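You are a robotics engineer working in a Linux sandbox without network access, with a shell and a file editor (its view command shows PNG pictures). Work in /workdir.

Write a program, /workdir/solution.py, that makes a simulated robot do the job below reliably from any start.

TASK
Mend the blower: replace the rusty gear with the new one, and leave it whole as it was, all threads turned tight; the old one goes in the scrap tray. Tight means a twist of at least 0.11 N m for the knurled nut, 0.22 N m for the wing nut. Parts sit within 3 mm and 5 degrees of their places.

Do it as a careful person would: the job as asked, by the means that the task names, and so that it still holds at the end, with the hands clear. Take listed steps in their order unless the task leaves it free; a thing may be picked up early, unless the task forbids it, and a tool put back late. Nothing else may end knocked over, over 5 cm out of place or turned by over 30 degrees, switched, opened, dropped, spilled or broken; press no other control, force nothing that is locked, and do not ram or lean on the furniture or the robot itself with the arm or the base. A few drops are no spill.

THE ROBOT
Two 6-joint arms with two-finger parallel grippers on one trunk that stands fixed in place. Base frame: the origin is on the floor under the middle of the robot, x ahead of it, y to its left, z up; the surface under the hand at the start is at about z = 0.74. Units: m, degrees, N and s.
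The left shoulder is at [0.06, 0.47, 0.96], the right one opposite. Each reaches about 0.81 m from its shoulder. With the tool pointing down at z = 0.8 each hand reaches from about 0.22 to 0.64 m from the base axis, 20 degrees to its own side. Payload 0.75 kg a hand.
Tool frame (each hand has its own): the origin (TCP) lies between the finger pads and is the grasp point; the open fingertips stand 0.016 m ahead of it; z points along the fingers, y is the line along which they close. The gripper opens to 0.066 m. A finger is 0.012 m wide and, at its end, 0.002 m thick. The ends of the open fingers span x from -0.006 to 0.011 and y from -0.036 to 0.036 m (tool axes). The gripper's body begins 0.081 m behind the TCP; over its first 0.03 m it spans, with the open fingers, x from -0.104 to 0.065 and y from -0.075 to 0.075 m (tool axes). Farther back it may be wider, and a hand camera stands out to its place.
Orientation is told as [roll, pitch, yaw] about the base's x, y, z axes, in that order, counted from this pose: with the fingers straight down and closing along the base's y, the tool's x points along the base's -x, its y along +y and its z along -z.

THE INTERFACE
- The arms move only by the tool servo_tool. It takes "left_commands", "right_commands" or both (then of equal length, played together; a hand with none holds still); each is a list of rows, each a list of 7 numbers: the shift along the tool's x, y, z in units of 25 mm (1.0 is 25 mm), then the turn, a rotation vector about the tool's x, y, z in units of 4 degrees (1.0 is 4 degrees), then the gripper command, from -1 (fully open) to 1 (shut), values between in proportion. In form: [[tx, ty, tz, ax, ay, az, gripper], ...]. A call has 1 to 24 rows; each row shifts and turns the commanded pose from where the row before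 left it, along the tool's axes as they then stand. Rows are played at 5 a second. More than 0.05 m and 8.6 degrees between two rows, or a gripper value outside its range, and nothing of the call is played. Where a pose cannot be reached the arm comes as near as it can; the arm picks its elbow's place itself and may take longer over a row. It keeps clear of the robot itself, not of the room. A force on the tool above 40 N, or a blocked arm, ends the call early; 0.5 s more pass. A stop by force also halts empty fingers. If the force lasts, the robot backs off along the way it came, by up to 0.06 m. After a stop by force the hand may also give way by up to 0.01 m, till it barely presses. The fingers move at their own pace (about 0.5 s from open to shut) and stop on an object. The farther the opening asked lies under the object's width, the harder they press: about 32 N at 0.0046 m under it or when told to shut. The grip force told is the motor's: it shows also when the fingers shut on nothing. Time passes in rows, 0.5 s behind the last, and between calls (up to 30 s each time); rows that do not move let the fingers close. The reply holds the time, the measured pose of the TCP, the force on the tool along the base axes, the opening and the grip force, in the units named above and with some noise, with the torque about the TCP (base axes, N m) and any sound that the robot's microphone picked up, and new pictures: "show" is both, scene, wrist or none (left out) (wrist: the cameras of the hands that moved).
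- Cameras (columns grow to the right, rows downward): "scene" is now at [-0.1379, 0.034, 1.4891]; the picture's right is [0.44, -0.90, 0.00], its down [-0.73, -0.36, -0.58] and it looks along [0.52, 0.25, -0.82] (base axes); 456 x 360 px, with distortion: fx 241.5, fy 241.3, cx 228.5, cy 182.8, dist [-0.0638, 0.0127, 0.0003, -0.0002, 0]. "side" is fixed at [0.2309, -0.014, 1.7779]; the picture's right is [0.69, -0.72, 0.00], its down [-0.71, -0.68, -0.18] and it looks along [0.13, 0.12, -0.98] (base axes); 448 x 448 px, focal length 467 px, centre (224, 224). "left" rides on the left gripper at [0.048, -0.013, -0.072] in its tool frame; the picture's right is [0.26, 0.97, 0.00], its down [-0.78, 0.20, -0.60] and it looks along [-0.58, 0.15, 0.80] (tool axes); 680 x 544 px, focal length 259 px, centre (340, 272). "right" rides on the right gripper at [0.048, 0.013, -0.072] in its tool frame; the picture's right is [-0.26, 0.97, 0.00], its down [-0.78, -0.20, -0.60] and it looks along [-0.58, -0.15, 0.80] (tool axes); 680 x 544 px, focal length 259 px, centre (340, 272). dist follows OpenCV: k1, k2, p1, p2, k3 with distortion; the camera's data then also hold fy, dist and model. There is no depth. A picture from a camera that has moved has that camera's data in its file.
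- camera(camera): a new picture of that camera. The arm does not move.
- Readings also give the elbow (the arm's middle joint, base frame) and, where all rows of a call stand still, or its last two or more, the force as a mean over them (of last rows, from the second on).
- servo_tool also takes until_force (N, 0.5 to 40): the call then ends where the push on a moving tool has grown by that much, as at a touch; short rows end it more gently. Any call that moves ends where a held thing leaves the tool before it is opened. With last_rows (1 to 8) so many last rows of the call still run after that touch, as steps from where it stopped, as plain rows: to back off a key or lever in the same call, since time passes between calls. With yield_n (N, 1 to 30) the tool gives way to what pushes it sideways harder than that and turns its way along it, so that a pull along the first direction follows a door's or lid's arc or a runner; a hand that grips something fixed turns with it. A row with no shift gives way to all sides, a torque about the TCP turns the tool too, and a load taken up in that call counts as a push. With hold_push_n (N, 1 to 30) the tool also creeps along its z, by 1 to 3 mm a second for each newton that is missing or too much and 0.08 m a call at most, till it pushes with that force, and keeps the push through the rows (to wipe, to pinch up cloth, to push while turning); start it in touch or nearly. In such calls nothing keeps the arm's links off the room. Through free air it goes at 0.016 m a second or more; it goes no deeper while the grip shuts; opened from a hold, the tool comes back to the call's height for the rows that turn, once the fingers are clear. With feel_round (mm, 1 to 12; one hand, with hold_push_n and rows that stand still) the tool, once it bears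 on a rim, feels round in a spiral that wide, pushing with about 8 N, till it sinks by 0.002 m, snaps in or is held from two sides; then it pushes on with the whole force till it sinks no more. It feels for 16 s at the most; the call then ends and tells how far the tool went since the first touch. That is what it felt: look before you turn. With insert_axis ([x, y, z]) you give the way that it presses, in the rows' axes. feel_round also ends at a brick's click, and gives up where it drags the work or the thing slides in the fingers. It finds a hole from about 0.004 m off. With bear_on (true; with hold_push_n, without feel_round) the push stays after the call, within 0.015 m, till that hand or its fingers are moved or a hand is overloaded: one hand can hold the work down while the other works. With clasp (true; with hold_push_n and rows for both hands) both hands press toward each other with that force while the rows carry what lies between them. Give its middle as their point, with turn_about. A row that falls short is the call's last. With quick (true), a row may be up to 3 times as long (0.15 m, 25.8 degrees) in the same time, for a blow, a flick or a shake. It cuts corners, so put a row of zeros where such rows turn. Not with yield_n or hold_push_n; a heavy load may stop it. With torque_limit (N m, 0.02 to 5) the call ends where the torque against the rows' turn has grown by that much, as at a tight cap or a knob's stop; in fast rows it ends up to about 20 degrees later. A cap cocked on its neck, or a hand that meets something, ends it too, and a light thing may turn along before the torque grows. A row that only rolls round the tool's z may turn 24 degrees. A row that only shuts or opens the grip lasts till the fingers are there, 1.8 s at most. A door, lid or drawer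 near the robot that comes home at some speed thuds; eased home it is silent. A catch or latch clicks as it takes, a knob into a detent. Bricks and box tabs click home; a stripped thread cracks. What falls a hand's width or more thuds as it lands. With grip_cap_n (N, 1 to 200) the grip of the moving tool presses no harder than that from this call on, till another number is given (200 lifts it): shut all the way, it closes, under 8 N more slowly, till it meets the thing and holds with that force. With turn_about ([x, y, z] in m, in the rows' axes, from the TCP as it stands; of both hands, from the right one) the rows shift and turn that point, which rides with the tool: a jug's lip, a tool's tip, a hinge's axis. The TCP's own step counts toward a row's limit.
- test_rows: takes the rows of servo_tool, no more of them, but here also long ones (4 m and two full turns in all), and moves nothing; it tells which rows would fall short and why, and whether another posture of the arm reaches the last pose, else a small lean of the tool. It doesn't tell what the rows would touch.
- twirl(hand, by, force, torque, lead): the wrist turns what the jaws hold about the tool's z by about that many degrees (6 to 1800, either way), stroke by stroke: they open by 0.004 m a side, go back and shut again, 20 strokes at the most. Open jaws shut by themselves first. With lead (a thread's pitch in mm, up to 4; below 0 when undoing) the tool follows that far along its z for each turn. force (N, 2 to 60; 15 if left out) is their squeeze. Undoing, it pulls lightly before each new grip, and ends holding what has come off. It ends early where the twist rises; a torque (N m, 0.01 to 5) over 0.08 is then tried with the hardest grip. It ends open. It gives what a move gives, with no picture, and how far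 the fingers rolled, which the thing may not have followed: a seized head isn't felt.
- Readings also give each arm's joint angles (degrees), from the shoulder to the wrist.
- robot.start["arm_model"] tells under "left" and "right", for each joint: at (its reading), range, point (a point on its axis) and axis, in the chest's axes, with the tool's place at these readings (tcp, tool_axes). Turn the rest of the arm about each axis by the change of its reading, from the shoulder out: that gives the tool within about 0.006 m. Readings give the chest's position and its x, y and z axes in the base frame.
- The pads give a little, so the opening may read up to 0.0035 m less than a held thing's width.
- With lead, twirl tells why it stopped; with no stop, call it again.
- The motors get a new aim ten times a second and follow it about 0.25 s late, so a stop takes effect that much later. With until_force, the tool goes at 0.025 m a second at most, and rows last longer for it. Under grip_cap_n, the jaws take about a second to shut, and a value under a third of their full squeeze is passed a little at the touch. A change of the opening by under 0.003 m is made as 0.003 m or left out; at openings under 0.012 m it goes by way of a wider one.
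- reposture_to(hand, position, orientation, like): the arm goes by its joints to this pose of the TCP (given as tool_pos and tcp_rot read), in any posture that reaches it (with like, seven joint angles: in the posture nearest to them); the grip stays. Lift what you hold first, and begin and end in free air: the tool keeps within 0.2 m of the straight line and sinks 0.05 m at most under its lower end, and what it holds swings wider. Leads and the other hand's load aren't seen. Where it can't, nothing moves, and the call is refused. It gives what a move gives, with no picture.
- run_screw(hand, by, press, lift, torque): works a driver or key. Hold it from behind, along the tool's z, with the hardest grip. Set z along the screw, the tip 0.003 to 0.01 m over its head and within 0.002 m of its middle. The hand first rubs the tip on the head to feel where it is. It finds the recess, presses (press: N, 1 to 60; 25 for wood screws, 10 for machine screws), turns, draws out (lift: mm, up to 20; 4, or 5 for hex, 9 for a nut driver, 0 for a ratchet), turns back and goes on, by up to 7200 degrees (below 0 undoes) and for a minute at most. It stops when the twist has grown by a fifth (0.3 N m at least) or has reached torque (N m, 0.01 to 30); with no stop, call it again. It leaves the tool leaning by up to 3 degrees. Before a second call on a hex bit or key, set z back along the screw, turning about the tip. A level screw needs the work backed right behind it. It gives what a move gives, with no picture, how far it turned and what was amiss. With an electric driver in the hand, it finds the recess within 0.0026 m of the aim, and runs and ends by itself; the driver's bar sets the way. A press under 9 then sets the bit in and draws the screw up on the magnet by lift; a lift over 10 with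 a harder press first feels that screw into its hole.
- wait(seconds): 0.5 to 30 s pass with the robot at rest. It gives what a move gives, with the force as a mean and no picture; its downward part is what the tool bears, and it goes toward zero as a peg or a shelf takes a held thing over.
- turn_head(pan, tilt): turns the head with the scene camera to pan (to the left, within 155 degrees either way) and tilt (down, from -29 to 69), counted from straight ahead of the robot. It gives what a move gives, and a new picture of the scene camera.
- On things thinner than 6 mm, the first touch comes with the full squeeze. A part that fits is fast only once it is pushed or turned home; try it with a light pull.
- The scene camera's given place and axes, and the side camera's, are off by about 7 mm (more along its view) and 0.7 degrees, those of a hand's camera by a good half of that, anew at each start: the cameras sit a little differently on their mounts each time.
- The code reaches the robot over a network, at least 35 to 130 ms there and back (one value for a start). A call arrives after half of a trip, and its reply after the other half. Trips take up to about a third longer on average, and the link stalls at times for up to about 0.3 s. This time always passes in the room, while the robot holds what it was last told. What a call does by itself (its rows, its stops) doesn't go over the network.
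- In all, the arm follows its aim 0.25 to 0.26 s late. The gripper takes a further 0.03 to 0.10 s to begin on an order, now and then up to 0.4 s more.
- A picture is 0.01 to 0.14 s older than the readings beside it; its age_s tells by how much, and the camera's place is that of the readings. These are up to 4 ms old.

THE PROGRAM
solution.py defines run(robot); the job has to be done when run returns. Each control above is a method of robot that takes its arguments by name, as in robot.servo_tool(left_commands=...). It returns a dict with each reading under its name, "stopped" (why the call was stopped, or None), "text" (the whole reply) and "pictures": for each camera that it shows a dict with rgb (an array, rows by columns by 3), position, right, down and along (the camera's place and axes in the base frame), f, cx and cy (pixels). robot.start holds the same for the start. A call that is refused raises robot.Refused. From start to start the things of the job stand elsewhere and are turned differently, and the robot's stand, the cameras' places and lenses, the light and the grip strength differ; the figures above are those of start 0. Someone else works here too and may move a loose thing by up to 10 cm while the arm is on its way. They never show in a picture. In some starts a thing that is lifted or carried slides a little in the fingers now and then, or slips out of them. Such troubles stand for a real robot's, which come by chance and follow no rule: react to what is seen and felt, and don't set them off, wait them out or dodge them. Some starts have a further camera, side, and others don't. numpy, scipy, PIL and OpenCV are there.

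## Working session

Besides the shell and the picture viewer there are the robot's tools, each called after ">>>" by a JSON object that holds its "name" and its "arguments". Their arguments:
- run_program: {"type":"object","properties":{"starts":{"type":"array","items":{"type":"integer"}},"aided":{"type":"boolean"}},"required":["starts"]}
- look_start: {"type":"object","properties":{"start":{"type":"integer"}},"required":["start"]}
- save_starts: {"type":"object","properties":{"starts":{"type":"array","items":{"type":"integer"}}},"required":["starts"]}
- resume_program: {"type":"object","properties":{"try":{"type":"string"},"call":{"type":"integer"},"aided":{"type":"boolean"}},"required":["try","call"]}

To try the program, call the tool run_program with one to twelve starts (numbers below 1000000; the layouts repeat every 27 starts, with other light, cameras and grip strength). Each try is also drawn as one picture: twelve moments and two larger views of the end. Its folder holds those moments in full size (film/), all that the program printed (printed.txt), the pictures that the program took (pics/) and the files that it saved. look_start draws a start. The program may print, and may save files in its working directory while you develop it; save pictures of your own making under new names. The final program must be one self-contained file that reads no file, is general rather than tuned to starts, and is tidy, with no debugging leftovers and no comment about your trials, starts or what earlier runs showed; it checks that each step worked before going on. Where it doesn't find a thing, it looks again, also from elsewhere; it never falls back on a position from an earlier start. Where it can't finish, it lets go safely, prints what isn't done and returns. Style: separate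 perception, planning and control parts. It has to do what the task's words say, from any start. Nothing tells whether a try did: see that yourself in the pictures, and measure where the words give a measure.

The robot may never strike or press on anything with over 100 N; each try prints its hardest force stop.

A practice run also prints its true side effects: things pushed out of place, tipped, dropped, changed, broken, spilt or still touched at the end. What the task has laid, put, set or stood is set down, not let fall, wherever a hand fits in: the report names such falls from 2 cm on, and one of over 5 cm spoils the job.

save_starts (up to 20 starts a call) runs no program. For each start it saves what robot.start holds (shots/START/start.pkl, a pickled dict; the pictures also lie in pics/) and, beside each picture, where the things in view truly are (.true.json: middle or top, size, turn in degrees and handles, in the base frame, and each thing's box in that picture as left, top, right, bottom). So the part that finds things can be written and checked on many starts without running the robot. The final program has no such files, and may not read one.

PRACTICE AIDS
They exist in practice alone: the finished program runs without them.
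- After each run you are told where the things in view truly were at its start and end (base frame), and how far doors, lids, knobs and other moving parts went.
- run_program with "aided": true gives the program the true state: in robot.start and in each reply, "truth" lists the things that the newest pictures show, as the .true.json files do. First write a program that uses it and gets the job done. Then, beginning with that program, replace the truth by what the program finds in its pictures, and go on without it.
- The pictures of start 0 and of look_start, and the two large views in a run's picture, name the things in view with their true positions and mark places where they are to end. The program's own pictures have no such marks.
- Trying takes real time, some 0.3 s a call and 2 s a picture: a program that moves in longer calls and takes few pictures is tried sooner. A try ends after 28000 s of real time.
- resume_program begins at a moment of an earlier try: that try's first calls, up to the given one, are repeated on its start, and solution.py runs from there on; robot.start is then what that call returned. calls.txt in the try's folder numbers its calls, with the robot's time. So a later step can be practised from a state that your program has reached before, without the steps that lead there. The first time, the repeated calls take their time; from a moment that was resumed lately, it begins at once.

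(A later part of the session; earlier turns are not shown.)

```bash
cd /workdir; cat src/30_kin* src/35_world* src/40_plan* src/50_control*
```

```text
class Chain:
    """An arm's six joints as the robot's model tells them."""

    JOINTS = [0, 1, 3, 4, 5, 6]

    def __init__(self, start, side):
        model, chest = start['arm_model'][side], np.asarray(start['chest position'], float)
        self.zero = np.array(model['at'], float)[self.JOINTS]
        self.limits = np.array(model['range'], float)[self.JOINTS]
        self.points = (np.array(model['point'], float)[self.JOINTS] + chest) * 1000
        self.axes = unit(np.array(model['axis'], float)[self.JOINTS])
        self.crosses = np.array([np.cross(np.eye(3), axis) for axis in self.axes])
        self.tool = pose((np.asarray(model['tcp']) + chest) * 1000,
                         Rotation.from_matrix(np.array(model['tool_axes']).T).as_matrix())
        self.shoulder, self.roll_sign = self.points[1], np.sign(self.axes[5] @ self.tool[:3, 2])
        self.wrist = apply(inverse(self.tool), self.points[4])
        self.span = norm(self.points[2] - self.shoulder) + norm(self.points[4] - self.points[2])

    def motion(self, joints, tip=np.eye(4)):
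        """The pose of the tool (or of a tip that rides on it), and the nudge that a degree of each joint gives it."""
        frame, axes, points = np.eye(4), [], []
        for axis, point, cross, angle in zip(self.axes, self.points, self.crosses, np.radians(joints - self.zero)):
            axes.append(frame[:3, :3] @ axis)
            points.append(apply(frame, point))
            rotation = np.eye(3) + math.sin(angle) * cross + (1 - math.cos(angle)) * cross @ cross
            frame = frame @ pose(point - rotation @ point, rotation)
        frame = frame @ self.tool @ tip
        return frame, np.vstack([np.radians(np.cross(axes, frame[:3, 3] - points)).T, np.transpose(axes)])

    def forward(self, joints):
        return self.motion(joints)[0]

    def solve(self, target, seed):
        joints = np.array(seed, float)
        for _ in range(40):
            frame, slopes = self.motion(joints)
            step = np.linalg.solve(slopes.T @ slopes + 1e-4 * np.eye(6), slopes.T @ difference(target, frame))
            joints += step * min(1.0, 15 / max(np.abs(step).max(), 1e-9))
            if np.abs(step).max() < 1e-3:
                break
        return joints

    def bearing(self, points):
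        offset = np.asarray(points)[..., :2] - self.shoulder[:2]
        return np.degrees(np.arctan2(offset[..., 1], offset[..., 0]))

    def distance(self, points):
        return np.linalg.norm(np.asarray(points)[..., :2] - self.shoulder[:2], axis=-1)

    def swivel(self, tool):
        """About how far the wrist is rolled at this pose, counter-clockwise from above."""
        return wrap(heading_of(tool) - self.bearing(tool[:3, 3]))

    def reachable(self, tool, tip=np.eye(4)):
        """The pose, leaned about its tip as little as keeps the elbow a little bent."""
        axis = unit(np.cross(tool[:3, 3] - self.shoulder, UP))
        for angle in np.arange(0, 50, 0.2):
            leaning = nudged(tool @ tip, np.r_[0, 0, 0, axis * angle]) @ inverse(tip)
            if norm(apply(leaning, self.wrist) - self.shoulder) <= self.span - 16:
                break
        return leaning


class Calibration:
    """Learns from sightings of the housing where an arm's tool and camera truly are (a Kalman filter)."""

    OFFSET, SAG, LOCAL, MOUNT, HOUSING = slice(0, 6), slice(6, 8), slice(8, 14), slice(14, 20), slice(20, 26)
    LOCAL_SPREAD = np.array([0.1, 0.12, 0.15, 0.25, 0.25, 0.25])

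    def __init__(self, chain, mount, housing):
        self.chain, self.told_mount, self.first_housing = chain, mount, housing
        self.state, self.last_joints = np.zeros(26), None
        self.covariance = np.diag(np.r_[1.5, 1.5, 1.5, 4, 3, 3, 0.7, 0.7, self.LOCAL_SPREAD,
                                        4, 4, 4, 0.4, 0.4, 0.4, 30, 30, 1, 0.02, 0.02, 8] ** 2)

    @property
    def mount(self):
        return nudged(self.told_mount, self.state[self.MOUNT])

    @property
    def housing(self):
        return nudged(self.first_housing, self.state[self.HOUSING])

    def offsets(self, joints, state=None):
        state = self.state if state is None else state
        upper, fore = math.sin(math.radians(joints[1] + 11)), math.cos(math.radians(joints[1] + joints[2] - 90))
        offsets = state[self.OFFSET] + state[self.LOCAL]
        offsets[1:3] += state[self.SAG] * (0.6 * upper + 0.5 * fore - 0.7, fore - 1.0)
        return offsets

    def tool(self, joints, state=None):
        return self.chain.forward(joints + self.offsets(joints, state))

    def joints_for(self, tool, seed):
        true_joints = self.chain.solve(tool, seed + self.offsets(seed))
        return true_joints - self.offsets(true_joints - self.offsets(seed))

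    def housing_in_camera(self, joints, state):
        camera = self.tool(joints, state) @ nudged(self.told_mount, state[self.MOUNT])
        return inverse(camera) @ nudged(self.first_housing, state[self.HOUSING])

    def slopes(self, predict, state):
        here = predict(state)
        return here, np.array([difference(predict(state + step), here) for step in np.eye(26) * 0.01]).T * 100

    def moved_to(self, joints):
        """Forgets the errors that belong to the posture just left."""
        if self.last_joints is not None:
            kept = np.ones(26)
            kept[self.LOCAL] = math.exp(-norm((joints - self.last_joints) / (25, 25, 40, 30, 30, 120)) - 0.03)
            self.state *= kept
            self.covariance *= np.outer(kept, kept)
            self.covariance[self.LOCAL, self.LOCAL] += np.diag(self.LOCAL_SPREAD ** 2 * (1 - kept[self.LOCAL] ** 2))
        self.last_joints = joints

    def doubted(self, doubt):
        """The covariance if the housing may have slid by so many millimetres."""
        return self.covariance + np.diag(np.r_[np.zeros(20), doubt, doubt, 0, 0, 0, doubt / 2] ** 2)

    def expect_housing(self, joints, doubt):
        """Where the housing should appear from these joint readings, and the covariance of that."""
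        expected, slopes = self.slopes(lambda state: self.housing_in_camera(joints, state), self.state)
        return expected, slopes @ self.doubted(doubt) @ slopes.T

    def update(self, predict, fit):
        state, prior = self.state, np.linalg.inv(self.covariance)
        for _ in range(3):
            expected, slopes = self.slopes(predict, state)
            information = prior + slopes.T @ fit.information @ slopes
            pull = slopes.T @ fit.information @ difference(fit.pose, expected) - prior @ (state - self.state)
            state = state + np.linalg.solve(information, pull)
        self.state, self.covariance = state, np.linalg.inv(information)

    def saw_housing(self, joints, fit, doubt):
        self.covariance = self.doubted(doubt)
        self.update(lambda state: self.housing_in_camera(joints, state), fit)

    def saw_fingers(self, fit):
        self.update(lambda state: inverse(nudged(self.told_mount, state[self.MOUNT])), fit)


# How high on a part's axis the tool's origin goes, the opening that holds it, and the opening to come with.
Grip = namedtuple('Grip', 'z width gap')


class Part:
    """A thing of the job. Its place is in the tool's frame while held, in the housing's while mounted,
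    and else in the base frame; None until it has been seen. Its gates are the heights at which it meets a
    pin on its way down to its seat, and it looks the same after a turn by its period (0: by any angle).
    A nut has the twist (N m) that counts as tight, and the angle by which it has been unwound."""

    def __init__(self, name, shape, grip=None, seat=None, gates=(), period=0, teeth=0, tight=0.0):
        self.name, self.shape, self.grip, self.seat, self.gates = name, shape, grip, seat, gates
        self.period, self.teeth, self.tight, self.unwound = period, teeth, tight, 0.0
        self.place, self.mounted, self.holder = seat, seat is not None, None
        self.radius = np.linalg.norm(shape.corners[:, :2], axis=1).max()

    def frame(self, calibration):
        """Its pose in the base frame."""
        if self.holder:
            return self.holder.tool @ self.place
        return calibration.housing @ self.place if self.mounted else self.place


def job_parts():
    gear_grip, gear_seat = Grip(38, 15, 30), upright(GEAR_X, 0, 52)
    parts = {
        'knurl': Part('knurled nut', knurled_nut_shape(), Grip(19, 28.7, 42), upright(POST_X, 0, 131), [POST_TOP],
                      tight=0.11),
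        'crank': Part('crank', crank_shape(), Grip(18, 31.4, 42), upright(POST_X, 0, HUB_TOP, -90),
                      [POST_TOP, SQUARE_TOP], 360),
        'bridge': Part('gear bridge', bridge_shape(), Grip(17.3, 37.4, 54), upright(BRIDGE_X, 0, 86),
                       [POST_TOP, SQUARE_TOP, HUB_TOP, STUD_TOP, PIN_TOP], 360),
        'wheel': Part('crank wheel', wheel_shape(), Grip(62, 23.4, 40), upright(POST_X, 0, 62), [POST_TOP], 90, 40),
        'rusty': Part('rusty gear', gear_shape('rust'), gear_grip, gear_seat, [PIN_TOP], teeth=36),
        'new': Part('new gear', gear_shape('brass'), gear_grip, gear_seat, [PIN_TOP], teeth=36),
        'tray': Part('scrap tray', tray_shape(), period=180),
    }
    for key, x in zip(('inner', 'outer'), STUD_XS):
        parts[key] = Part(f'{key} wing nut', wing_nut_shape(), Grip(19.5, 16.7, 30), upright(x, 0, 94), [STUD_TOP], 180,
                          tight=0.22)
    parts['new'].place, parts['new'].mounted = None, False
    return parts


class View:
    """A hand camera's picture, with the poses (in the camera's frame) at which things should appear."""

    def __init__(self, arm, picture, parts):
        self.arm, self.picture, self.parts = arm, picture, parts
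        self.joints, self.opening, self.calibration = arm.joints, arm.opening, arm.calibration

    @property
    def tool(self):
        return inverse(self.calibration.mount)

    @property
    def base(self):
        return self.tool @ inverse(self.calibration.tool(self.joints))

    @property
    def housing(self):
        return self.base @ self.calibration.housing

    def carrier(self, part):
        return self.tool if part.holder else self.housing if part.mounted else self.base

    def carried(self):
        fingers = [(FINGER_SCREENS[side], self.tool @ pose((0, side * self.opening / 2, 0))) for side in (-1, 1)]
        return fingers + [(part.shape, self.tool @ part.place) for part in self.parts if part.holder is self.arm]

    def around(self, but=None):
        """Everything that is known, but for one part."""
        resting = [(part.shape, self.carrier(part) @ part.place) for part in self.parts
                   if not part.holder and part.place is not None]
        return [(shape, frame) for shape, frame in [(HOUSING, self.housing)] + resting + self.carried()
                if but is None or shape is not but.shape]

    def sight_fingers(self):
        """Learns how the camera sits on the gripper."""
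        told = inverse(self.calibration.told_mount)
        _, guess = best_match(self.picture, [(finger_outline(self.opening, 0.35), np.eye(4))], [], [told],
                              lattice((12, 12, 14), 1), 70)
        fit = fit_shape(self.picture, finger_outline(self.opening), guess, spread(4, 0.3),
                        [(BACKDROP, np.eye(4))], centre=told)
        if fit.support > 0.85:
            self.calibration.saw_fingers(fit)
        return fit.support > 0.85

    def fit_housing(self, doubt):
        expected, covariance = self.calibration.expect_housing(self.joints, doubt)
        riders = [(part.shape, part.place) for part in self.parts if part.mounted]
        guess, error = expected, math.sqrt(np.trace(covariance[:3, :3]))
        if error > 8:
            swing, reach = (48, (130, 130, 0)) if doubt > 30 else (16, (60, 60, 24))
            _, guess = best_match(self.picture, [(HOUSING, np.eye(4))] + riders, self.carried(),
                                  [expected @ upright(0, 0, 0, yaw) for yaw in range(-swing, swing + 1, 4)],
                                  lattice(reach, 3) @ expected[:3, :3].T)
        spans = (8, 6, 4, 3, 2.5, 2) if error > 2 else (4, 2.5, 2)
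        return fit_shape(self.picture, HOUSING, guess, np.linalg.inv(4 * covariance), self.carried(), riders,
                         spans, expected)

    def sight_housing(self):
        """Learns from the housing's edges where it and the camera are, allowing that it may have been moved."""
        self.calibration.moved_to(self.joints)
        best, best_doubt = None, None
        for doubt in (0.1, 3, 15, 50):
            fit = self.fit_housing(doubt)
            if best is None or fit.support > best.support + 0.06:
                best, best_doubt = fit, doubt
            if best.support > 0.76:
                break
        if best.support > 0.62:
            self.calibration.saw_housing(self.joints, best, best_doubt)
        return best.support > 0.62

    def fit_part(self, part, guess, prior):
        others = self.around(part) + [(BACKDROP, np.eye(4))] * bool(part.holder)
        phases = lattice([part.period / 2 or 120 / part.teeth], 120 / part.teeth)[:, 0] if part.teeth else [0]
        return max((fit_shape(self.picture, part.shape, guess @ upright(0, 0, 0, phase), prior, others, spans=(5, 3, 2, 2))
                    for phase in phases), key=lambda fit: fit.length)

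    def match(self, part, frames, shifts):
        return best_match(self.picture, [(part.shape, np.eye(4))], self.around(part), frames, shifts)

    def sight(self, part, shift, angle, reach=(0, 0, 0), turns=((0, 0, 0),)):
        """Finds a part near its place. It is tried within reach and at the turns, all in its own axes, and
        then fitted, with shift and angle as the errors to expect."""
        guesses = [self.carrier(part) @ part.place]
        if any(reach) or len(turns) > 1:
            pivot = pose((0, 0, part.grip.z - 10)) if part.grip else np.eye(4)
            frames = [guesses[0] @ pivot @ pose(rotation=turn(vector)) @ inverse(pivot) for vector in turns]
            matched = self.match(part, frames, lattice(reach, max(1.0, max(reach) / 16)) @ guesses[0][:3, :3].T)[1]
            guesses += [matched @ pose(slide) for slide in lattice((reach[0] * (part.period == 360), 0, 0), 4)]
        fit = max((self.fit_part(part, guess, spread(shift, angle, guess)) for guess in guesses),
                  key=lambda fit: fit.length * fit.support)
        colour = self.match(part, [fit.pose], np.zeros((1, 3)))[0]
        found = fit.length > 25 and min(fit.support, colour) > 0.25 and fit.support + colour > 0.85
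        if found:
            part.place = inverse(self.carrier(part)) @ fit.pose
        return found

    def sight_held(self, part):
        """Learns how a part sits in the fingers, also after it has slid or swung."""
        swings = [part.place[1, :3] * angle for angle in range(-40, 41, 5)]
        return self.sight(part, 1.5, 2.5) or self.sight(part, 1.5, 2.5, (8, 8, 8), swings)
< truncated lines 289-404 >
...s pose; flat sides set the heading up to a half turn."""
    if part.period >= 180:
        heading += wrap(yaw_of(frame) - heading, 180)
    return tool_at(apply(frame, (0, 0, part.grip.z)), heading)


def choose_grip(arm, part, obstacles):
    """The heading to grip a part with, such that it can also be put on its seat."""
    frame, seat = part.frame(arm.calibration), arm.calibration.housing @ part.seat

    def worth(angle):
        value = merit(arm, grip_pose(part, frame, yaw_of(frame) + angle), part.grip.gap, obstacles)
        if part.period == 360:
            at_seat = arm.chain.swivel(grip_pose(part, seat, yaw_of(seat) + angle))
            value -= 100 * (abs(at_seat) > SWIVEL_LIMIT - 6)
        return value

    return yaw_of(frame) + max(range(0, 360, 180 if part.period >= 180 else 15), key=worth)


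def choose_yaw(arm, part, frame, obstacles):
    """Of the poses that equal this one for the held part, the one that suits the arm best."""
    frames = [frame @ upright(0, 0, 0, yaw) for yaw in range(0, 360, part.period or 15)]
    return max(frames, key=lambda option: merit(arm, option @ inverse(part.place), part.grip.gap, obstacles))


def footprint(part):
    """A row of points along a part and the radius round them that covers it."""
    corners = part.shape.corners
    radius = np.abs(corners[:, 1]).max()
    low, high = corners[:, 0].min() + radius, corners[:, 0].max() - radius
    return np.linspace(low, high, 2 + int(max(high - low, 0) / 15)), radius


def spare_room(table, room, part, positions, yaws):
    """The gap that would be left round the part at each of these places on the table."""
    spine, radius = footprint(part)
    along = np.stack([np.cos(np.radians(yaws)), np.sin(np.radians(yaws))], axis=-1)
    return room[table.cells(positions[:, None, :2] + spine[:, None] * along[:, None])].min(axis=1) - radius


def choose_parking(arm, taker, part, table, obstacles):
    """A pose on the bare table for the held part, from where the taker (an arm) can pick it up again."""
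    room = table.room(obstacles)
    spots = table.points[(room.ravel() > 20) & (table.points[:, 0] > DECK_EDGE + 100)]
    seat = apply(arm.calibration.housing, part.seat[:3, 3])
    cost = np.linalg.norm(spots[:, :2] - seat[:2], axis=1) / 100
    for chain in (arm.chain, taker.chain):
        distance = chain.distance(spots)
        cost += np.maximum(np.abs(distance - 390) - 70, 0) / 80 + np.maximum(distance - 580, 0) / 8
    options = []
    for swivel in range(-120, 121, 30):
        yaws = arm.chain.bearing(spots) + swivel + yaw_of(part.frame(arm.calibration)) - heading_of(arm.tool)
        spare = spare_room(table, room, part, spots, yaws)
        slant = np.maximum(arm.chain.distance(spots) - 580, 0) * abs(math.sin(math.radians(swivel)))
        total = cost + np.maximum(45 - spare, 0) / 5 + abs(swivel - arm.swivel) / 200 + slant / 10
        options += zip(total[spare > 12], spots[spare > 12], yaws[spare > 12])
    for _, spot, yaw in sorted(options, key=lambda option: option[0])[:1500]:
        frame = upright(*spot, yaw)
        if clearance(arm.chain.reachable(frame @ inverse(part.place)), part.grip.gap, obstacles) > 15:
            return frame
    return None


def lookouts(chain):
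    """Poses from which a hand camera sees the arm's side of the table."""
    side = np.sign(chain.shoulder[1])
    return [tool_at((x, side * y, 1050), side * heading)
            for x, y, heading in ((300, 420, 0), (300, 200, -10), (400, 400, -80), (400, 300, 80), (450, 560, -60))]


def vantage(chain, point, height, swivel=0.0):
    """A pose at that height from which the hand camera sees a point, as near over it as the arm easily gets."""
    bearing, distance = chain.bearing(point), np.clip(chain.distance(point) - 20, 240, 560 - 0.3 * height)
    position = chain.shoulder[:2] + distance * np.array([math.cos(math.radians(bearing)), math.sin(math.radians(bearing))])
    return tool_at((*position, TABLE_TOP + height), bearing + swivel)


def shows_well(tool, point):
    """Whether a point lies in the hand camera's picture and not behind a finger."""
    x, y, z = apply(inverse(tool), point)
    return -0.45 * z < x < 0.45 * z and (abs(y) < 0.2 * z or x > 0.05 * z)


# ======================================================================================
# Control
# ======================================================================================

class Trouble(Exception):
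    """A step did not work."""


class Arm:
    """One arm. Poses given to it are true poses of the tool; it makes up for offsets and joint friction."""

    def __init__(self, robot, side):
        self.robot, self.side, self.chain = robot, side, Chain(robot.start, side)
        self.calibration, self.load, self.gap, self.aim_known = None, None, FULL_OPENING, False
        self.senses, self.home = np.zeros(6), tool_at(self.chain.shoulder * (0, 1, 0) + (330, 0, 1070), 0)
        self.read(robot.start)
        self.aim = self.joints

    def read(self, reply):
        def reading(name):
            return np.asarray(reply[f'{self.side}_{name}'], float)

        rotation = Rotation.from_euler('xyz', reading('tcp_rot'), degrees=True).as_matrix() @ TOOL_DOWN
        self.told = pose(reading('tool_pos') * 1000, rotation)
        self.joints = self.chain.solve(self.told, reading('joint angles')[Chain.JOINTS])
        self.force, self.torque = reading('wrist_force'), reading('wrist_torque')
        self.opening, self.squeeze = 1000 * float(reading('opening')), float(reading('finger_force'))
        self.reply = reply
        frame, slopes = self.chain.motion(self.joints)
        wrist = apply(frame, self.chain.wrist)
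        self.moments = (np.degrees(slopes[:3]).T + np.cross(slopes[3:].T, wrist - frame[:3, 3]))[:3] @ self.force / 1000
        self.reach = norm((wrist - self.chain.shoulder)[:2]) / 1000

    @property
    def push(self):
        """The downward push of the tool in newtons, beyond the friction of a sinking shoulder."""
        return -(self.moments[1] + 0.6) / self.reach - 1.5

    @property
    def pull(self):
        """The upward pull, beyond the friction of a rising shoulder."""
        return (self.moments[1] - 1.1) / self.reach - 3.2

    @property
    def tool(self):
        return self.calibration.tool(self.joints)

    @property
    def tip(self):
        """The point that is steered, as a pose in the tool's frame: the foot of the load, if there is one."""
        return pose(self.load.place[:3, 3]) if self.load else np.eye(4)

    @property
    def swivel(self):
        return -self.chain.roll_sign * self.joints[5]

    @property
    def stop(self):
        """Why the last call was stopped; empty if it was not."""
        return self.reply['stopped'] or ''

    def heading_for(self, point, swivel):
        """The heading of the tool over a point at which the wrist is rolled so far."""
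        heading = self.chain.bearing(point)
        return heading + swivel + self.chain.roll_sign * self.joints_for(tool_at(point, heading))[5]

    def joints_for(self, tool):
        seed = self.joints.copy()
        seed[5] += self.chain.roll_sign * yaw_of(inverse(self.tool) @ tool)
        joints = self.calibration.joints_for(tool, seed)
        joints[5] = wrap(joints[5])
        return joints

    def leads(self, joints, senses):
        """How far the aim of each joint has to lead it for it to turn in these senses (-1 to 1)."""
        reach = norm((apply(self.chain.forward(joints), self.chain.wrist) - self.chain.shoulder)[:2]) / 1000
        forward = np.array([0.14, 0.35 - 1.3 * reach, 0.1, 0.1, 0.3, 0.15])
        backward = np.array([-0.15, -0.45 - 4.0 * reach, -0.75, -0.1, -0.2, -0.2])
        return (forward + backward) / 2 + senses * (forward - backward) / 2

    def reposture(self, told):
        """Goes through free air to a pose as the readings tell it, by a call that makes the commanded pose known."""
        angles = Rotation.from_matrix(told[:3, :3] @ TOOL_DOWN).as_euler('xyz', degrees=True)
        like = np.insert(self.chain.solve(told, self.joints * (1, 1, 1, 1, 1, told is not self.home)), 2, 0)
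        self.read(self.robot.reposture_to(hand=self.side, position=(told[:3, 3] / 1000).tolist(),
                                          orientation=angles.tolist(), like=like.tolist()))
        self.aim, self.aim_known = self.chain.solve(told, self.joints), not self.stop

    def play(self, aims, **options):
        """Plays one row for each aim (six joint angles). False if the robot stopped short."""
        for first in range(0, len(aims), 24):
            rows, last = [], self.chain.forward(self.aim)
            for aim in aims[first:first + 24]:
                following = self.chain.forward(aim)
                step, last = inverse(last) @ following, following
                rows.append([*(step[:3, 3] / 25), *(turn_vector(step) / 4), 1 - 2 * self.gap / FULL_OPENING])
            self.read(self.robot.servo_tool(**{f'{self.side}_commands': np.array(rows).tolist()}, **options))
            if self.stop or 'out of reach' in self.reply['text']:
                self.aim, self.aim_known = self.joints, False
                return False
            self.aim = aims[first:first + 24][-1]
        return True

    def ramp(self, first, aim, shift=30.0, angle=7.5):
        """Aims that lead from the first to this one, with the tool on a straight line."""
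        start, end = self.chain.forward(first), self.chain.forward(aim)
        change = aim - first
        swing = math.hypot(abs(change[5] - change[0]), norm(turn_vector(start.T[:3, :3] @ end[:3, :3])[:2]))
        count = max(1, math.ceil(max(norm(end[:3, 3] - start[:3, 3]) / shift, swing / angle)))
        aims = []
        for share in np.arange(1, count) / count:
            guess = first + share * change
            position = start[:3, 3] + share * (end[:3, 3] - start[:3, 3])
            aims.append(self.chain.solve(pose(position, self.chain.forward(guess)[:3, :3]), guess))
        return aims + [aim]

    def step(self, target):
        """One short move toward the target. Sideways errors are taken up by the stiff joints alone."""
        frame, slopes = self.chain.motion(self.joints, self.tip)
        error = difference(self.chain.forward(self.joints_for(target)) @ self.tip, frame)
        outward = unit(np.r_[(frame[:3, 3] - self.chain.shoulder)[:2], 0])
        error[:3] -= 0.3 * (error[:3] @ outward) * outward
        wanted = np.zeros(6)
        wanted[2] = np.linalg.solve(slopes, error * (0, 0, 1, 0, 0, 0))[2] * np.clip((self.joints[2] - 40) / 15, 0, 1)
        wanted[[0, 1, 4]] = np.linalg.solve(slopes[:3, [0, 1, 4]], error[:3] - slopes[:3, 2] * wanted[2])
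        wanted[5] = (error[5] - slopes[5] @ wanted) / slopes[5, 5]
        lead = self.aim - self.joints
        turning = np.abs(wanted) > (0.03, 0.12, 0.25, np.inf, np.inf, 0.3)
        senses = np.where(turning, np.sign(wanted), self.senses)
        edge = self.leads(self.joints, senses * (0.6, 0.75, 0.7, 0, 0, 1))
        jumps = turning & ((senses != self.senses) | (np.arange(6) == 0)) & (senses * (edge - lead) > 0)
        if jumps[1]:
            lead[4] = self.leads(self.joints, -0.7 * senses[1])[4]
        lead[jumps], self.senses = edge[jumps], senses
        wanted[5] *= turning[5]
        start = self.joints + lead
        return self.play((self.ramp(self.aim, start) if jumps[1] else []) + self.ramp(start, start + wanted, 8, 6))

    def miss(self, target):
        return difference(target @ self.tip, self.tool @ self.tip)

    def travel(self, target, shift=30.0):
        """Moves on a straight line, by so many millimetres a row; it ends within a few of the target."""
        goal = self.joints_for(self.chain.reachable(target, self.tip))
        self.senses = np.where(np.abs(goal - self.joints) > 0.4, np.sign(goal - self.joints), 0)
        start = self.joints + self.leads(self.joints, self.senses)
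        if not self.play(self.ramp(self.aim, start) + self.ramp(start, goal + self.leads(goal, self.senses), shift)):
            raise Trouble(f'the {self.side} arm was stopped on its way')

    def rise(self, height, shift=10.0):
        self.travel(raised(self.tool, height), shift)

    def settle(self, target, tolerance, slack=1.0):
        """Steps until the tool is within tolerance of the target sideways, and within slack in height."""
        for _ in range(8):
            miss = self.miss(target)
            if norm(miss[:2]) < tolerance and abs(miss[2]) < slack and abs(miss[5]) < 1.5 * tolerance:
                return True
            self.step(target if abs(miss[2]) > slack / 2 else raised(target, -miss[2]))
        return False

    def lower(self, target, beyond=0.0, force=5.0, stride=2.5):
        """Sinks to the target in ever shorter steps, and so far beyond it. False if something bears the tool before."""
        for _ in range(50):
            height = -self.miss(target)[2]
            if height < 0.7 - beyond:
                return True
            if not self.step(raised(target, max(height - max(0.45 * height, stride), -beyond))):
                return False
            if self.push > force * (1 if height + self.miss(target)[2] < 0.5 else 2):
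                return False
        return False

    def lift(self, height, force=5.0, stride=2.5):
        """Rises in short steps. False if something holds the tool back."""
        target = raised(self.tool, height)
        for _ in range(30):
            left = self.miss(target)[2]
            if left < 1.5:
                return True
            if not self.step(raised(target, min(0.0, stride - left))):
                return False
            if self.pull > force and left - self.miss(target)[2] < 0.5:
                return False
        return False

    def ease(self, push=None):
        """Takes the strain off the joints, or leaves only a downward push of so many newtons."""
        self.senses = np.zeros(6)
        lead = self.leads(self.joints, self.senses)
        if push is not None:
            lead[1:3] = self.leads(self.joints, np.array([0, 1, 0, 0, 0, 0]))[1:3] + push * self.reach * np.array([0.21, 0.05])
        self.play(self.ramp(self.aim, self.joints + lead))

    def feel_round(self):
        """Circles under a light push until a load that bears on a rim slips in, and pushes it on."""
        self.ease(2)
        self.play([self.aim] * 2, hold_push_n=8, feel_round=3)
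        self.aim, self.aim_known = self.joints, False
        self.ease()

    def spin(self, swivel, rate=24.0, **options):
        """Rolls the wrist alone, by so many degrees a row. False if it was stopped."""
        change = np.r_[np.zeros(5), -self.chain.roll_sign * swivel - self.aim[5]]
        count = max(1, math.ceil(abs(change[5]) / rate + 1e-6))
        return self.play([self.aim + change * row / count for row in range(1, count + 1)], **options)

    def grip(self, gap):
        self.gap = float(np.clip(gap, 0, FULL_OPENING))
        self.play([self.aim] * 2)
```

```bash
cd /workdir; cat src/55_skills*
```

```text
class Fitter:
    """Finds, picks, sets down and mounts parts, with one arm at a time."""

    def __init__(self, robot):
        self.robot, self.parts, self.table = robot, job_parts(), TableMap()
        self.arms = [Arm(robot, side) for side in ('left', 'right')]
        self.arm, self.housing, self.fallen = None, None, None

    @property
    def held(self):
        return self.arm.load

    def frame(self, part):
        return part.frame(self.arm.calibration)

    def obstacles(self, but=None):
        return obstacle_points(self.arm.calibration, self.parts.values(), self.table, but)

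    def look(self):
        picture = Picture(self.robot.camera(camera=self.arm.side)['pictures'][self.arm.side])
        return View(self.arm, picture, list(self.parts.values()))

    def watch(self):
        """A view of the blower, from which the hand's place beside it has been learnt."""
        for _ in range(2):
            if (view := self.look()).sight_housing():
                self.housing = self.arm.calibration.housing
                return view
        raise Trouble('the blower is not where it was')

    def survey(self):
        """Clears the head camera's view and looks with it for the blower, the new gear and the tray."""
        for arm in self.arms:
            arm.reposture(arm.home)
        blower = [(HOUSING, np.eye(4))] + [(part.shape, part.place) for part in self.parts.values() if part.mounted]
        for pan, tilt in ((5, 55), (35, 55), (-30, 55), (5, 40)):
            picture = Picture(self.robot.turn_head(pan=pan, tilt=tilt)['pictures']['scene'])
            if self.housing is None:
                self.housing = spot(picture, blower, 360, 8)
            missing = [part for part in self.parts.values() if part.place is None]
            for part in missing if self.housing is not None else []:
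                part.place = spot(picture, [(part.shape, np.eye(4))], part.period, 6,
                                  [(shape, self.housing @ place) for shape, place in blower])
            if self.housing is not None and all(part.place is not None for part in missing):
                break
        if self.housing is None:
            raise Trouble('the blower was not found')

    def use(self, arm):
        """Lets this arm take over; the other one goes home."""
        if arm is not self.arm:
            if self.arm:
                self.go_home()
            self.arm = arm
        if arm.calibration is None:
            self.calibrate()

    def go_home(self):
        if self.arm.calibration:
            self.carry(self.arm.home)
        self.arm.reposture(self.arm.home)

    def calibrate(self):
        """Learns the working arm's errors from its fingers and the blower, and maps its side of the table."""
        arm = self.arm
        arm.grip(FULL_OPENING)
        picture = Picture(self.robot.camera(camera=arm.side)['pictures'][arm.side])
        arm.calibration = Calibration(arm.chain, inverse(arm.told) @ picture.told, self.housing)
        views = [View(arm, picture, list(self.parts.values()))]
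        fingers_seen, sightings = views[0].sight_fingers(), 0
        for height, swivel in ((300, 0), (250, 55), (230, -45), (215, 10), (280, -80), (260, 90), (240, -15)):
            arm.travel(vantage(arm.chain, arm.calibration.housing[:3, 3], height if sightings else 300, swivel))
            views.append(self.look())
            fingers_seen = fingers_seen or views[-1].sight_fingers()
            sightings += views[-1].sight_housing()
            if sightings == 4:
                break
        if sightings < 3 or not fingers_seen:
            arm.calibration = None
            raise Trouble(f'the {arm.side} hand camera could not make out the blower and the fingers')
        self.housing = arm.calibration.housing
        for view in views:
            self.table.update(view)

    def cruise(self):
        """The height at which the hand and its load clear everything on the table."""
        hang = apply(self.held.place, self.held.shape.corners)[:, 2].max() if self.held else 0
        return TABLE_TOP + (HANDLE_TOP if self.parts['crank'].mounted else POST_TOP) + 25 + max(hang, FINGERTIP)

    def go_up(self):
        """Rises into free air."""
        arm = self.arm
        if arm.tool[2, 3] < self.cruise() - 8:
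            arm.rise(self.cruise() - arm.tool[2, 3], 20)
        if not arm.aim_known:
            arm.reposture(arm.told)

    def carry(self, target):
        """Goes up, across and down to the target."""
        arm, cruise = self.arm, self.cruise()
        if norm(arm.miss(target)[:2]) > 30 or abs(arm.miss(target)[5]) > 20:
            self.go_up()
            if target[2, 3] < cruise - 4:
                arm.travel(raised(target, cruise - target[2, 3]))
        arm.travel(target, 20)
        self.check_hold()

    def check_hold(self):
        part = self.held
        if part and self.arm.opening < part.grip.width - 5:
            frame, self.fallen = self.frame(part), part
            self.release(upright(*frame[:2, 3], TABLE_TOP, yaw_of(frame)))
            raise Trouble(f'the {part.name} slipped out of the fingers')

    def look_closely(self, part, reach):
        """Hovers over a loose part's place; true if it is seen there."""
        point, obstacles = part.place[:3, 3], self.obstacles()
        height = 130 if part.grip else 190
        self.carry(max((vantage(self.arm.chain, point, height, swivel) for swivel in range(-150, 151, 30)),
                       key=lambda tool: merit(self.arm, tool, FULL_OPENING, obstacles) + 30 * shows_well(tool, point)))
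        return self.look().sight_loose(part, reach)

    def find(self, part):
        """Looks for a loose part where it was last seen, from higher up, and then all over this arm's side."""
        chain, last = self.arm.chain, part.place
        self.arm.grip(0 if self.held else FULL_OPENING)
        if last is not None and self.look_closely(part, 24):
            return True
        near = [vantage(chain, last[:3, 3], 240, swivel) for swivel in (-70, 70)] if last is not None else []
        for index, tool in enumerate(near + lookouts(chain)):
            self.carry(tool)
            view = self.look()
            centre, reach = (last[:3, 3], 130) if index < len(near) else (apply(tool, (-40, 0, 0)), 280)
            if view.search(part, centre, reach) and self.look_closely(part, 30):
                return True
            part.place = last
            self.table.update(view)
        return False

    def locate(self, part, arm):
        """Finds a loose part, and ends with an arm that reaches it: the given one, if that does."""
        def order():
            point = (self.housing if part.place is None else part.place)[:3, 3]
            return sorted(self.arms, key=lambda other: max(other.chain.distance(point), FAR_REACH) - (other is arm))

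        for seeker in order():
            self.use(seeker)
            if self.find(part):
                break
        else:
            raise Trouble(f'the {part.name} was not found')
        if order()[0] is not self.arm:
            self.use(order()[0])
            if not self.find(part):
                raise Trouble(f'the {part.name} was not found again')

    def sight(self, part):
        """Looks at a part that is about to be gripped, or has just been let go."""
        if not part.mounted:
            found = self.look().sight_loose(part, 8)
        elif part is self.parts['crank']:
            turns = [(0, tilt, yaw) for tilt in (0, 3, 6) for yaw in range(-12, 13, 3)]
            part.place = upright(*part.place[:3, 3], yaw_of(part.place))
            found = self.watch().sight(part, (0.8, 0.8, 1.5), 3, turns=turns)
        else:
            found = self.watch().sight(part, (0.5, 0.5, 2), 2) or part is self.parts['rusty']
        if not found:
            raise Trouble(f'the {part.name} is not where it was')

    def grasp(self, part):
        arm = self.arm
        heading = choose_grip(arm, part, self.obstacles(part))

        def target():
            return arm.chain.reachable(grip_pose(part, self.frame(part), heading))

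        arm.grip(part.grip.gap)
        self.carry(raised(target(), 35))
        self.sight(part)
        arm.lower(raised(target(), 4))
        self.sight(part)
        arm.lower(target())
        arm.settle(target(), 0.8, 1.3)
        if norm(arm.miss(target())[:3]) > 3:
            raise Trouble(f'the hand did not get down to the {part.name}')
        self.close_on(part)
        self.take(part)

    def close_on(self, part):
        self.arm.grip(0)
        if abs(self.arm.opening - part.grip.width) > 2.5:
            raise Trouble(f'the fingers did not close on the {part.name} as they should')

    def take(self, part):
        place = inverse(self.arm.tool) @ self.frame(part)
        place[1, 3] -= apply(place, (0, 0, part.grip.z - 12))[1]
        part.place, part.holder, part.mounted, self.arm.load = place, self.arm, False, part

    def release(self, place, mounted=False):
        self.held.place, self.held.mounted, self.held.holder, self.arm.load = place, mounted, None, None

    def release_on_pins(self):
        """Notes that the held part stays on its pins, at the height and turn that it has now."""
        place = inverse(self.arm.calibration.housing) @ self.frame(self.held)
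        self.release(upright(*self.held.seat[:2, 3], place[2, 3], yaw_of(place)), True)

    def sight_held(self, view):
        self.check_hold()
        if not view.sight_held(self.held) and not self.look().sight_held(self.held):
            raise Trouble(f'the {self.held.name} cannot be made out in the fingers')

    def fetch(self, part, arm):
        """Gets a loose part straight into this arm's fingers, if need be by setting it down nearer first."""
        for _ in range(3):
            self.locate(part, arm)
            self.grasp(part)
            self.arm.rise(15, 5)
            self.sight_held(self.look())
            if self.arm is arm and tilt_of(TOOL_DOWN @ part.place[:3, :3]) < 4:
                return
            self.park(arm)
        raise Trouble(f'the {part.name} does not sit straight in the fingers')

    def pull_off(self):
        """Lifts the held part off its pins. False if it sticks."""
        arm, part = self.arm, self.held
        free = TABLE_TOP + part.gates[0] + 6
        if not arm.lift(5, 16):
            return False
        arm.rise(max(free + 10 - self.frame(part)[2, 3], 0), 5)
        self.check_hold()
        return arm.lift(free - self.frame(part)[2, 3], 16)

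    def take_off(self, part):
        self.grasp(part)
        if not self.pull_off():
            raise Trouble(f'the {part.name} does not come off')

    def let_go(self, on_pins=False):
        """Opens the fingers round the held part where it stands, and lifts them clear."""
        arm, part = self.arm, self.held
        arm.ease()
        if on_pins:
            self.release_on_pins()
        else:
            self.release(upright(*self.frame(part)[:3, 3], yaw_of(self.frame(part))))
        arm.grip(part.grip.gap)
        arm.rise(35)

    def set_down(self, frame):
        """Stands the held part at a pose, feeling for the ground."""
        arm, part = self.arm, self.held
        self.carry(raised(frame @ inverse(part.place), 20))
        self.look().sight_held(part)
        self.check_hold()
        if arm.lower(frame @ inverse(part.place), 14) or self.frame(part)[2, 3] > frame[2, 3] + 12:
            raise Trouble(f'the {part.name} did not come to stand')
        self.let_go()
        self.look().sight_loose(part)

    def park(self, taker=None):
        """Puts the held part on a bare spot of the table, from where the taker (an arm) can pick it up."""
        arm, part = self.arm, self.held
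        self.go_up()
        self.check_hold()
        self.look().sight_held(part)
        for _ in range(4):
            frame = choose_parking(arm, taker or arm, part, self.table, self.obstacles())
            if frame is None:
                break
            above = frame @ inverse(part.place)
            self.carry(raised(above, self.cruise() - above[2, 3]))
            self.table.update(self.look())
            room = self.table.room(self.obstacles())
            if spare_room(self.table, room, part, frame[None, :3, 3], np.array([yaw_of(frame)]))[0] > 5:
                return self.set_down(frame)
        raise Trouble(f'there is no room on the table for the {part.name}')

    def over_seat(self, goal, height):
        """The tool's pose with the held part over its goal (in the housing's frame), at a height above the table."""
        return self.arm.calibration.housing @ raised(goal, height - goal[2, 3]) @ inverse(self.held.place)

    def straighten(self, goal, height):
        """Leans the tool so that a part that has swung in the fingers stands upright again."""
        if tilt_of(TOOL_DOWN @ self.held.place[:3, :3]) > 18:
            raise Trouble(f'the {self.held.name} has swung round in the fingers')
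        if tilt_of(self.frame(self.held)) > 2.5:
            self.arm.travel(self.over_seat(goal, height), 5)

    def line_up(self, goal, height):
        """Brings the held part over its pins, checked by a picture taken there."""
        self.straighten(goal, max(self.height(self.held), height + 3))
        self.arm.lower(self.over_seat(goal, height))
        for _ in range(3):
            self.sight_held(self.watch())
            miss = self.arm.miss(self.over_seat(goal, height))
            if norm(miss[:2]) < 0.5 and abs(miss[5]) * self.held.radius < 35:
                break
            self.arm.settle(self.over_seat(goal, height), 0.35, 4)

    def come_over(self, goal):
        """Carries the held part to above its pins, upright."""
        for height in (22, 10):
            self.carry(self.over_seat(goal, self.held.gates[0] + height))
            self.sight_held(self.watch())

    def height(self, part, x=0.0):
        """How high above the table a part's foot is, at a place along it."""
        return apply(self.frame(part), (x, 0, 0))[2] - self.arm.calibration.housing[2, 3]

    def past(self, gate):
        """Whether the held part has gone well over the pins that end at this height."""
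        pins = [POST_X] if gate > STUD_TOP else STUD_XS
        holes = np.subtract(pins, BRIDGE_X) if self.held is self.parts['bridge'] else [0]
        return max(self.height(self.held, x) for x in holes) < gate - 2.5

    def pass_gate(self, goal, gate):
        """Lowers the held part past the top of a pin. Where it bears on that, it is lifted and tried again beside
        it; a part that is held on its axis feels round first."""
        arm, part = self.arm, self.held
        for offset in SEARCH_OFFSETS:
            aside = pose((*offset, 0)) @ goal
            self.line_up(aside, gate + 3.5)
            passed = arm.lower(self.over_seat(aside, gate - 5), 0, 4, 2)
            if not passed and part.period < 360:
                arm.feel_round()
            self.sight_held(self.watch())
            if self.past(gate):
                return self.straighten(goal, self.height(part))
            arm.lift(gate + 5 - self.height(part), 16)
        raise Trouble(f'the {part.name} does not go onto its pins')

    def put_on(self, part, fitting_turn=0.0):
        """Lowers the held part over its pins onto its seat. It goes on turned by the fitting turn, and is turned back."""
        arm, housing, seat = self.arm, self.arm.calibration.housing, part.seat[2, 3]
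        final = inverse(housing) @ choose_yaw(arm, part, housing @ part.seat, self.obstacles())
        goal = final @ upright(0, 0, 0, fitting_turn)
        self.come_over(goal)
        for gate in part.gates[len(part.gates) > 1:]:
            self.pass_gate(goal, gate)
        if self.height(part) > seat + 16:
            arm.travel(self.over_seat(goal, seat + 12), 5)
        arm.lower(self.over_seat(goal, seat), 5)
        if abs(fitting_turn) > 1:
            arm.spin(arm.swivel - fitting_turn, 4)
        self.sight_held(self.watch())
        if self.height(part) > seat + 2.5:
            raise Trouble(f'the {part.name} does not go down onto its seat')
        self.let_go(True)
        self.sight(part)

    def square_turn(self, arm):
        """Looks closely at the mounted wheel, and gives the angle at which its square stands."""
        self.use(arm)
        wheel = self.parts['wheel']
        point = apply(self.frame(wheel), (0, 0, wheel.grip.z + 45))
        arm.grip(FULL_OPENING)
        self.carry(tool_at(point, arm.chain.bearing(point) + np.clip(arm.swivel, -150, 150)))
        self.sight(wheel)
        return wrap(yaw_of(wheel.place), 90)

    def recover(self):
        """Leaves the hand empty and in free air, and finds a part that has fallen."""
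        arm = self.arm
        if arm is None or arm.calibration is None:
            return
        try:
            self.check_hold()
        except Trouble as trouble:
            print(f'Trouble: {trouble}.')
        if part := self.held:
            place = inverse(arm.calibration.housing) @ self.frame(part)
            on_pins = norm((place - part.seat)[:2, 3]) < 8 and place[2, 3] < part.gates[0] + 2
            if on_pins and not self.pull_off():
                self.let_go(True)
            else:
                self.park()
        arm.grip(max(arm.gap, arm.opening + 12 * (arm.gap == 0)))
        self.go_up()
        if self.fallen:
            self.find_fallen(self.fallen)
            self.fallen = None

    def find_fallen(self, part):
        """Looks for a part that has slipped out of the fingers, first on its pins."""
        last, seat = part.place, apply(self.arm.calibration.housing, part.seat[:3, 3])
        if norm(last[:2, 3] - seat[:2]) < 30:
            self.arm.grip(FULL_OPENING)
            self.carry(vantage(self.arm.chain, seat, self.cruise() - TABLE_TOP, np.clip(self.arm.swivel, -150, 150)))
            view, yaw = self.watch(), yaw_of(last) - yaw_of(self.arm.calibration.housing)
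            part.place, part.mounted = upright(*part.seat[:2, 3], part.seat[2, 3] + 7 * bool(part.tight), yaw), True
            turns = [(0, 0, angle) for angle in range(-45, 46, 5)] if part.period else [(0, 0, 0)]
            if view.sight(part, (0.5, 0.5, 2), 3, (0, 0, 6), turns):
                return
            part.place, part.mounted = last, False
        self.locate(part, self.arm)
```

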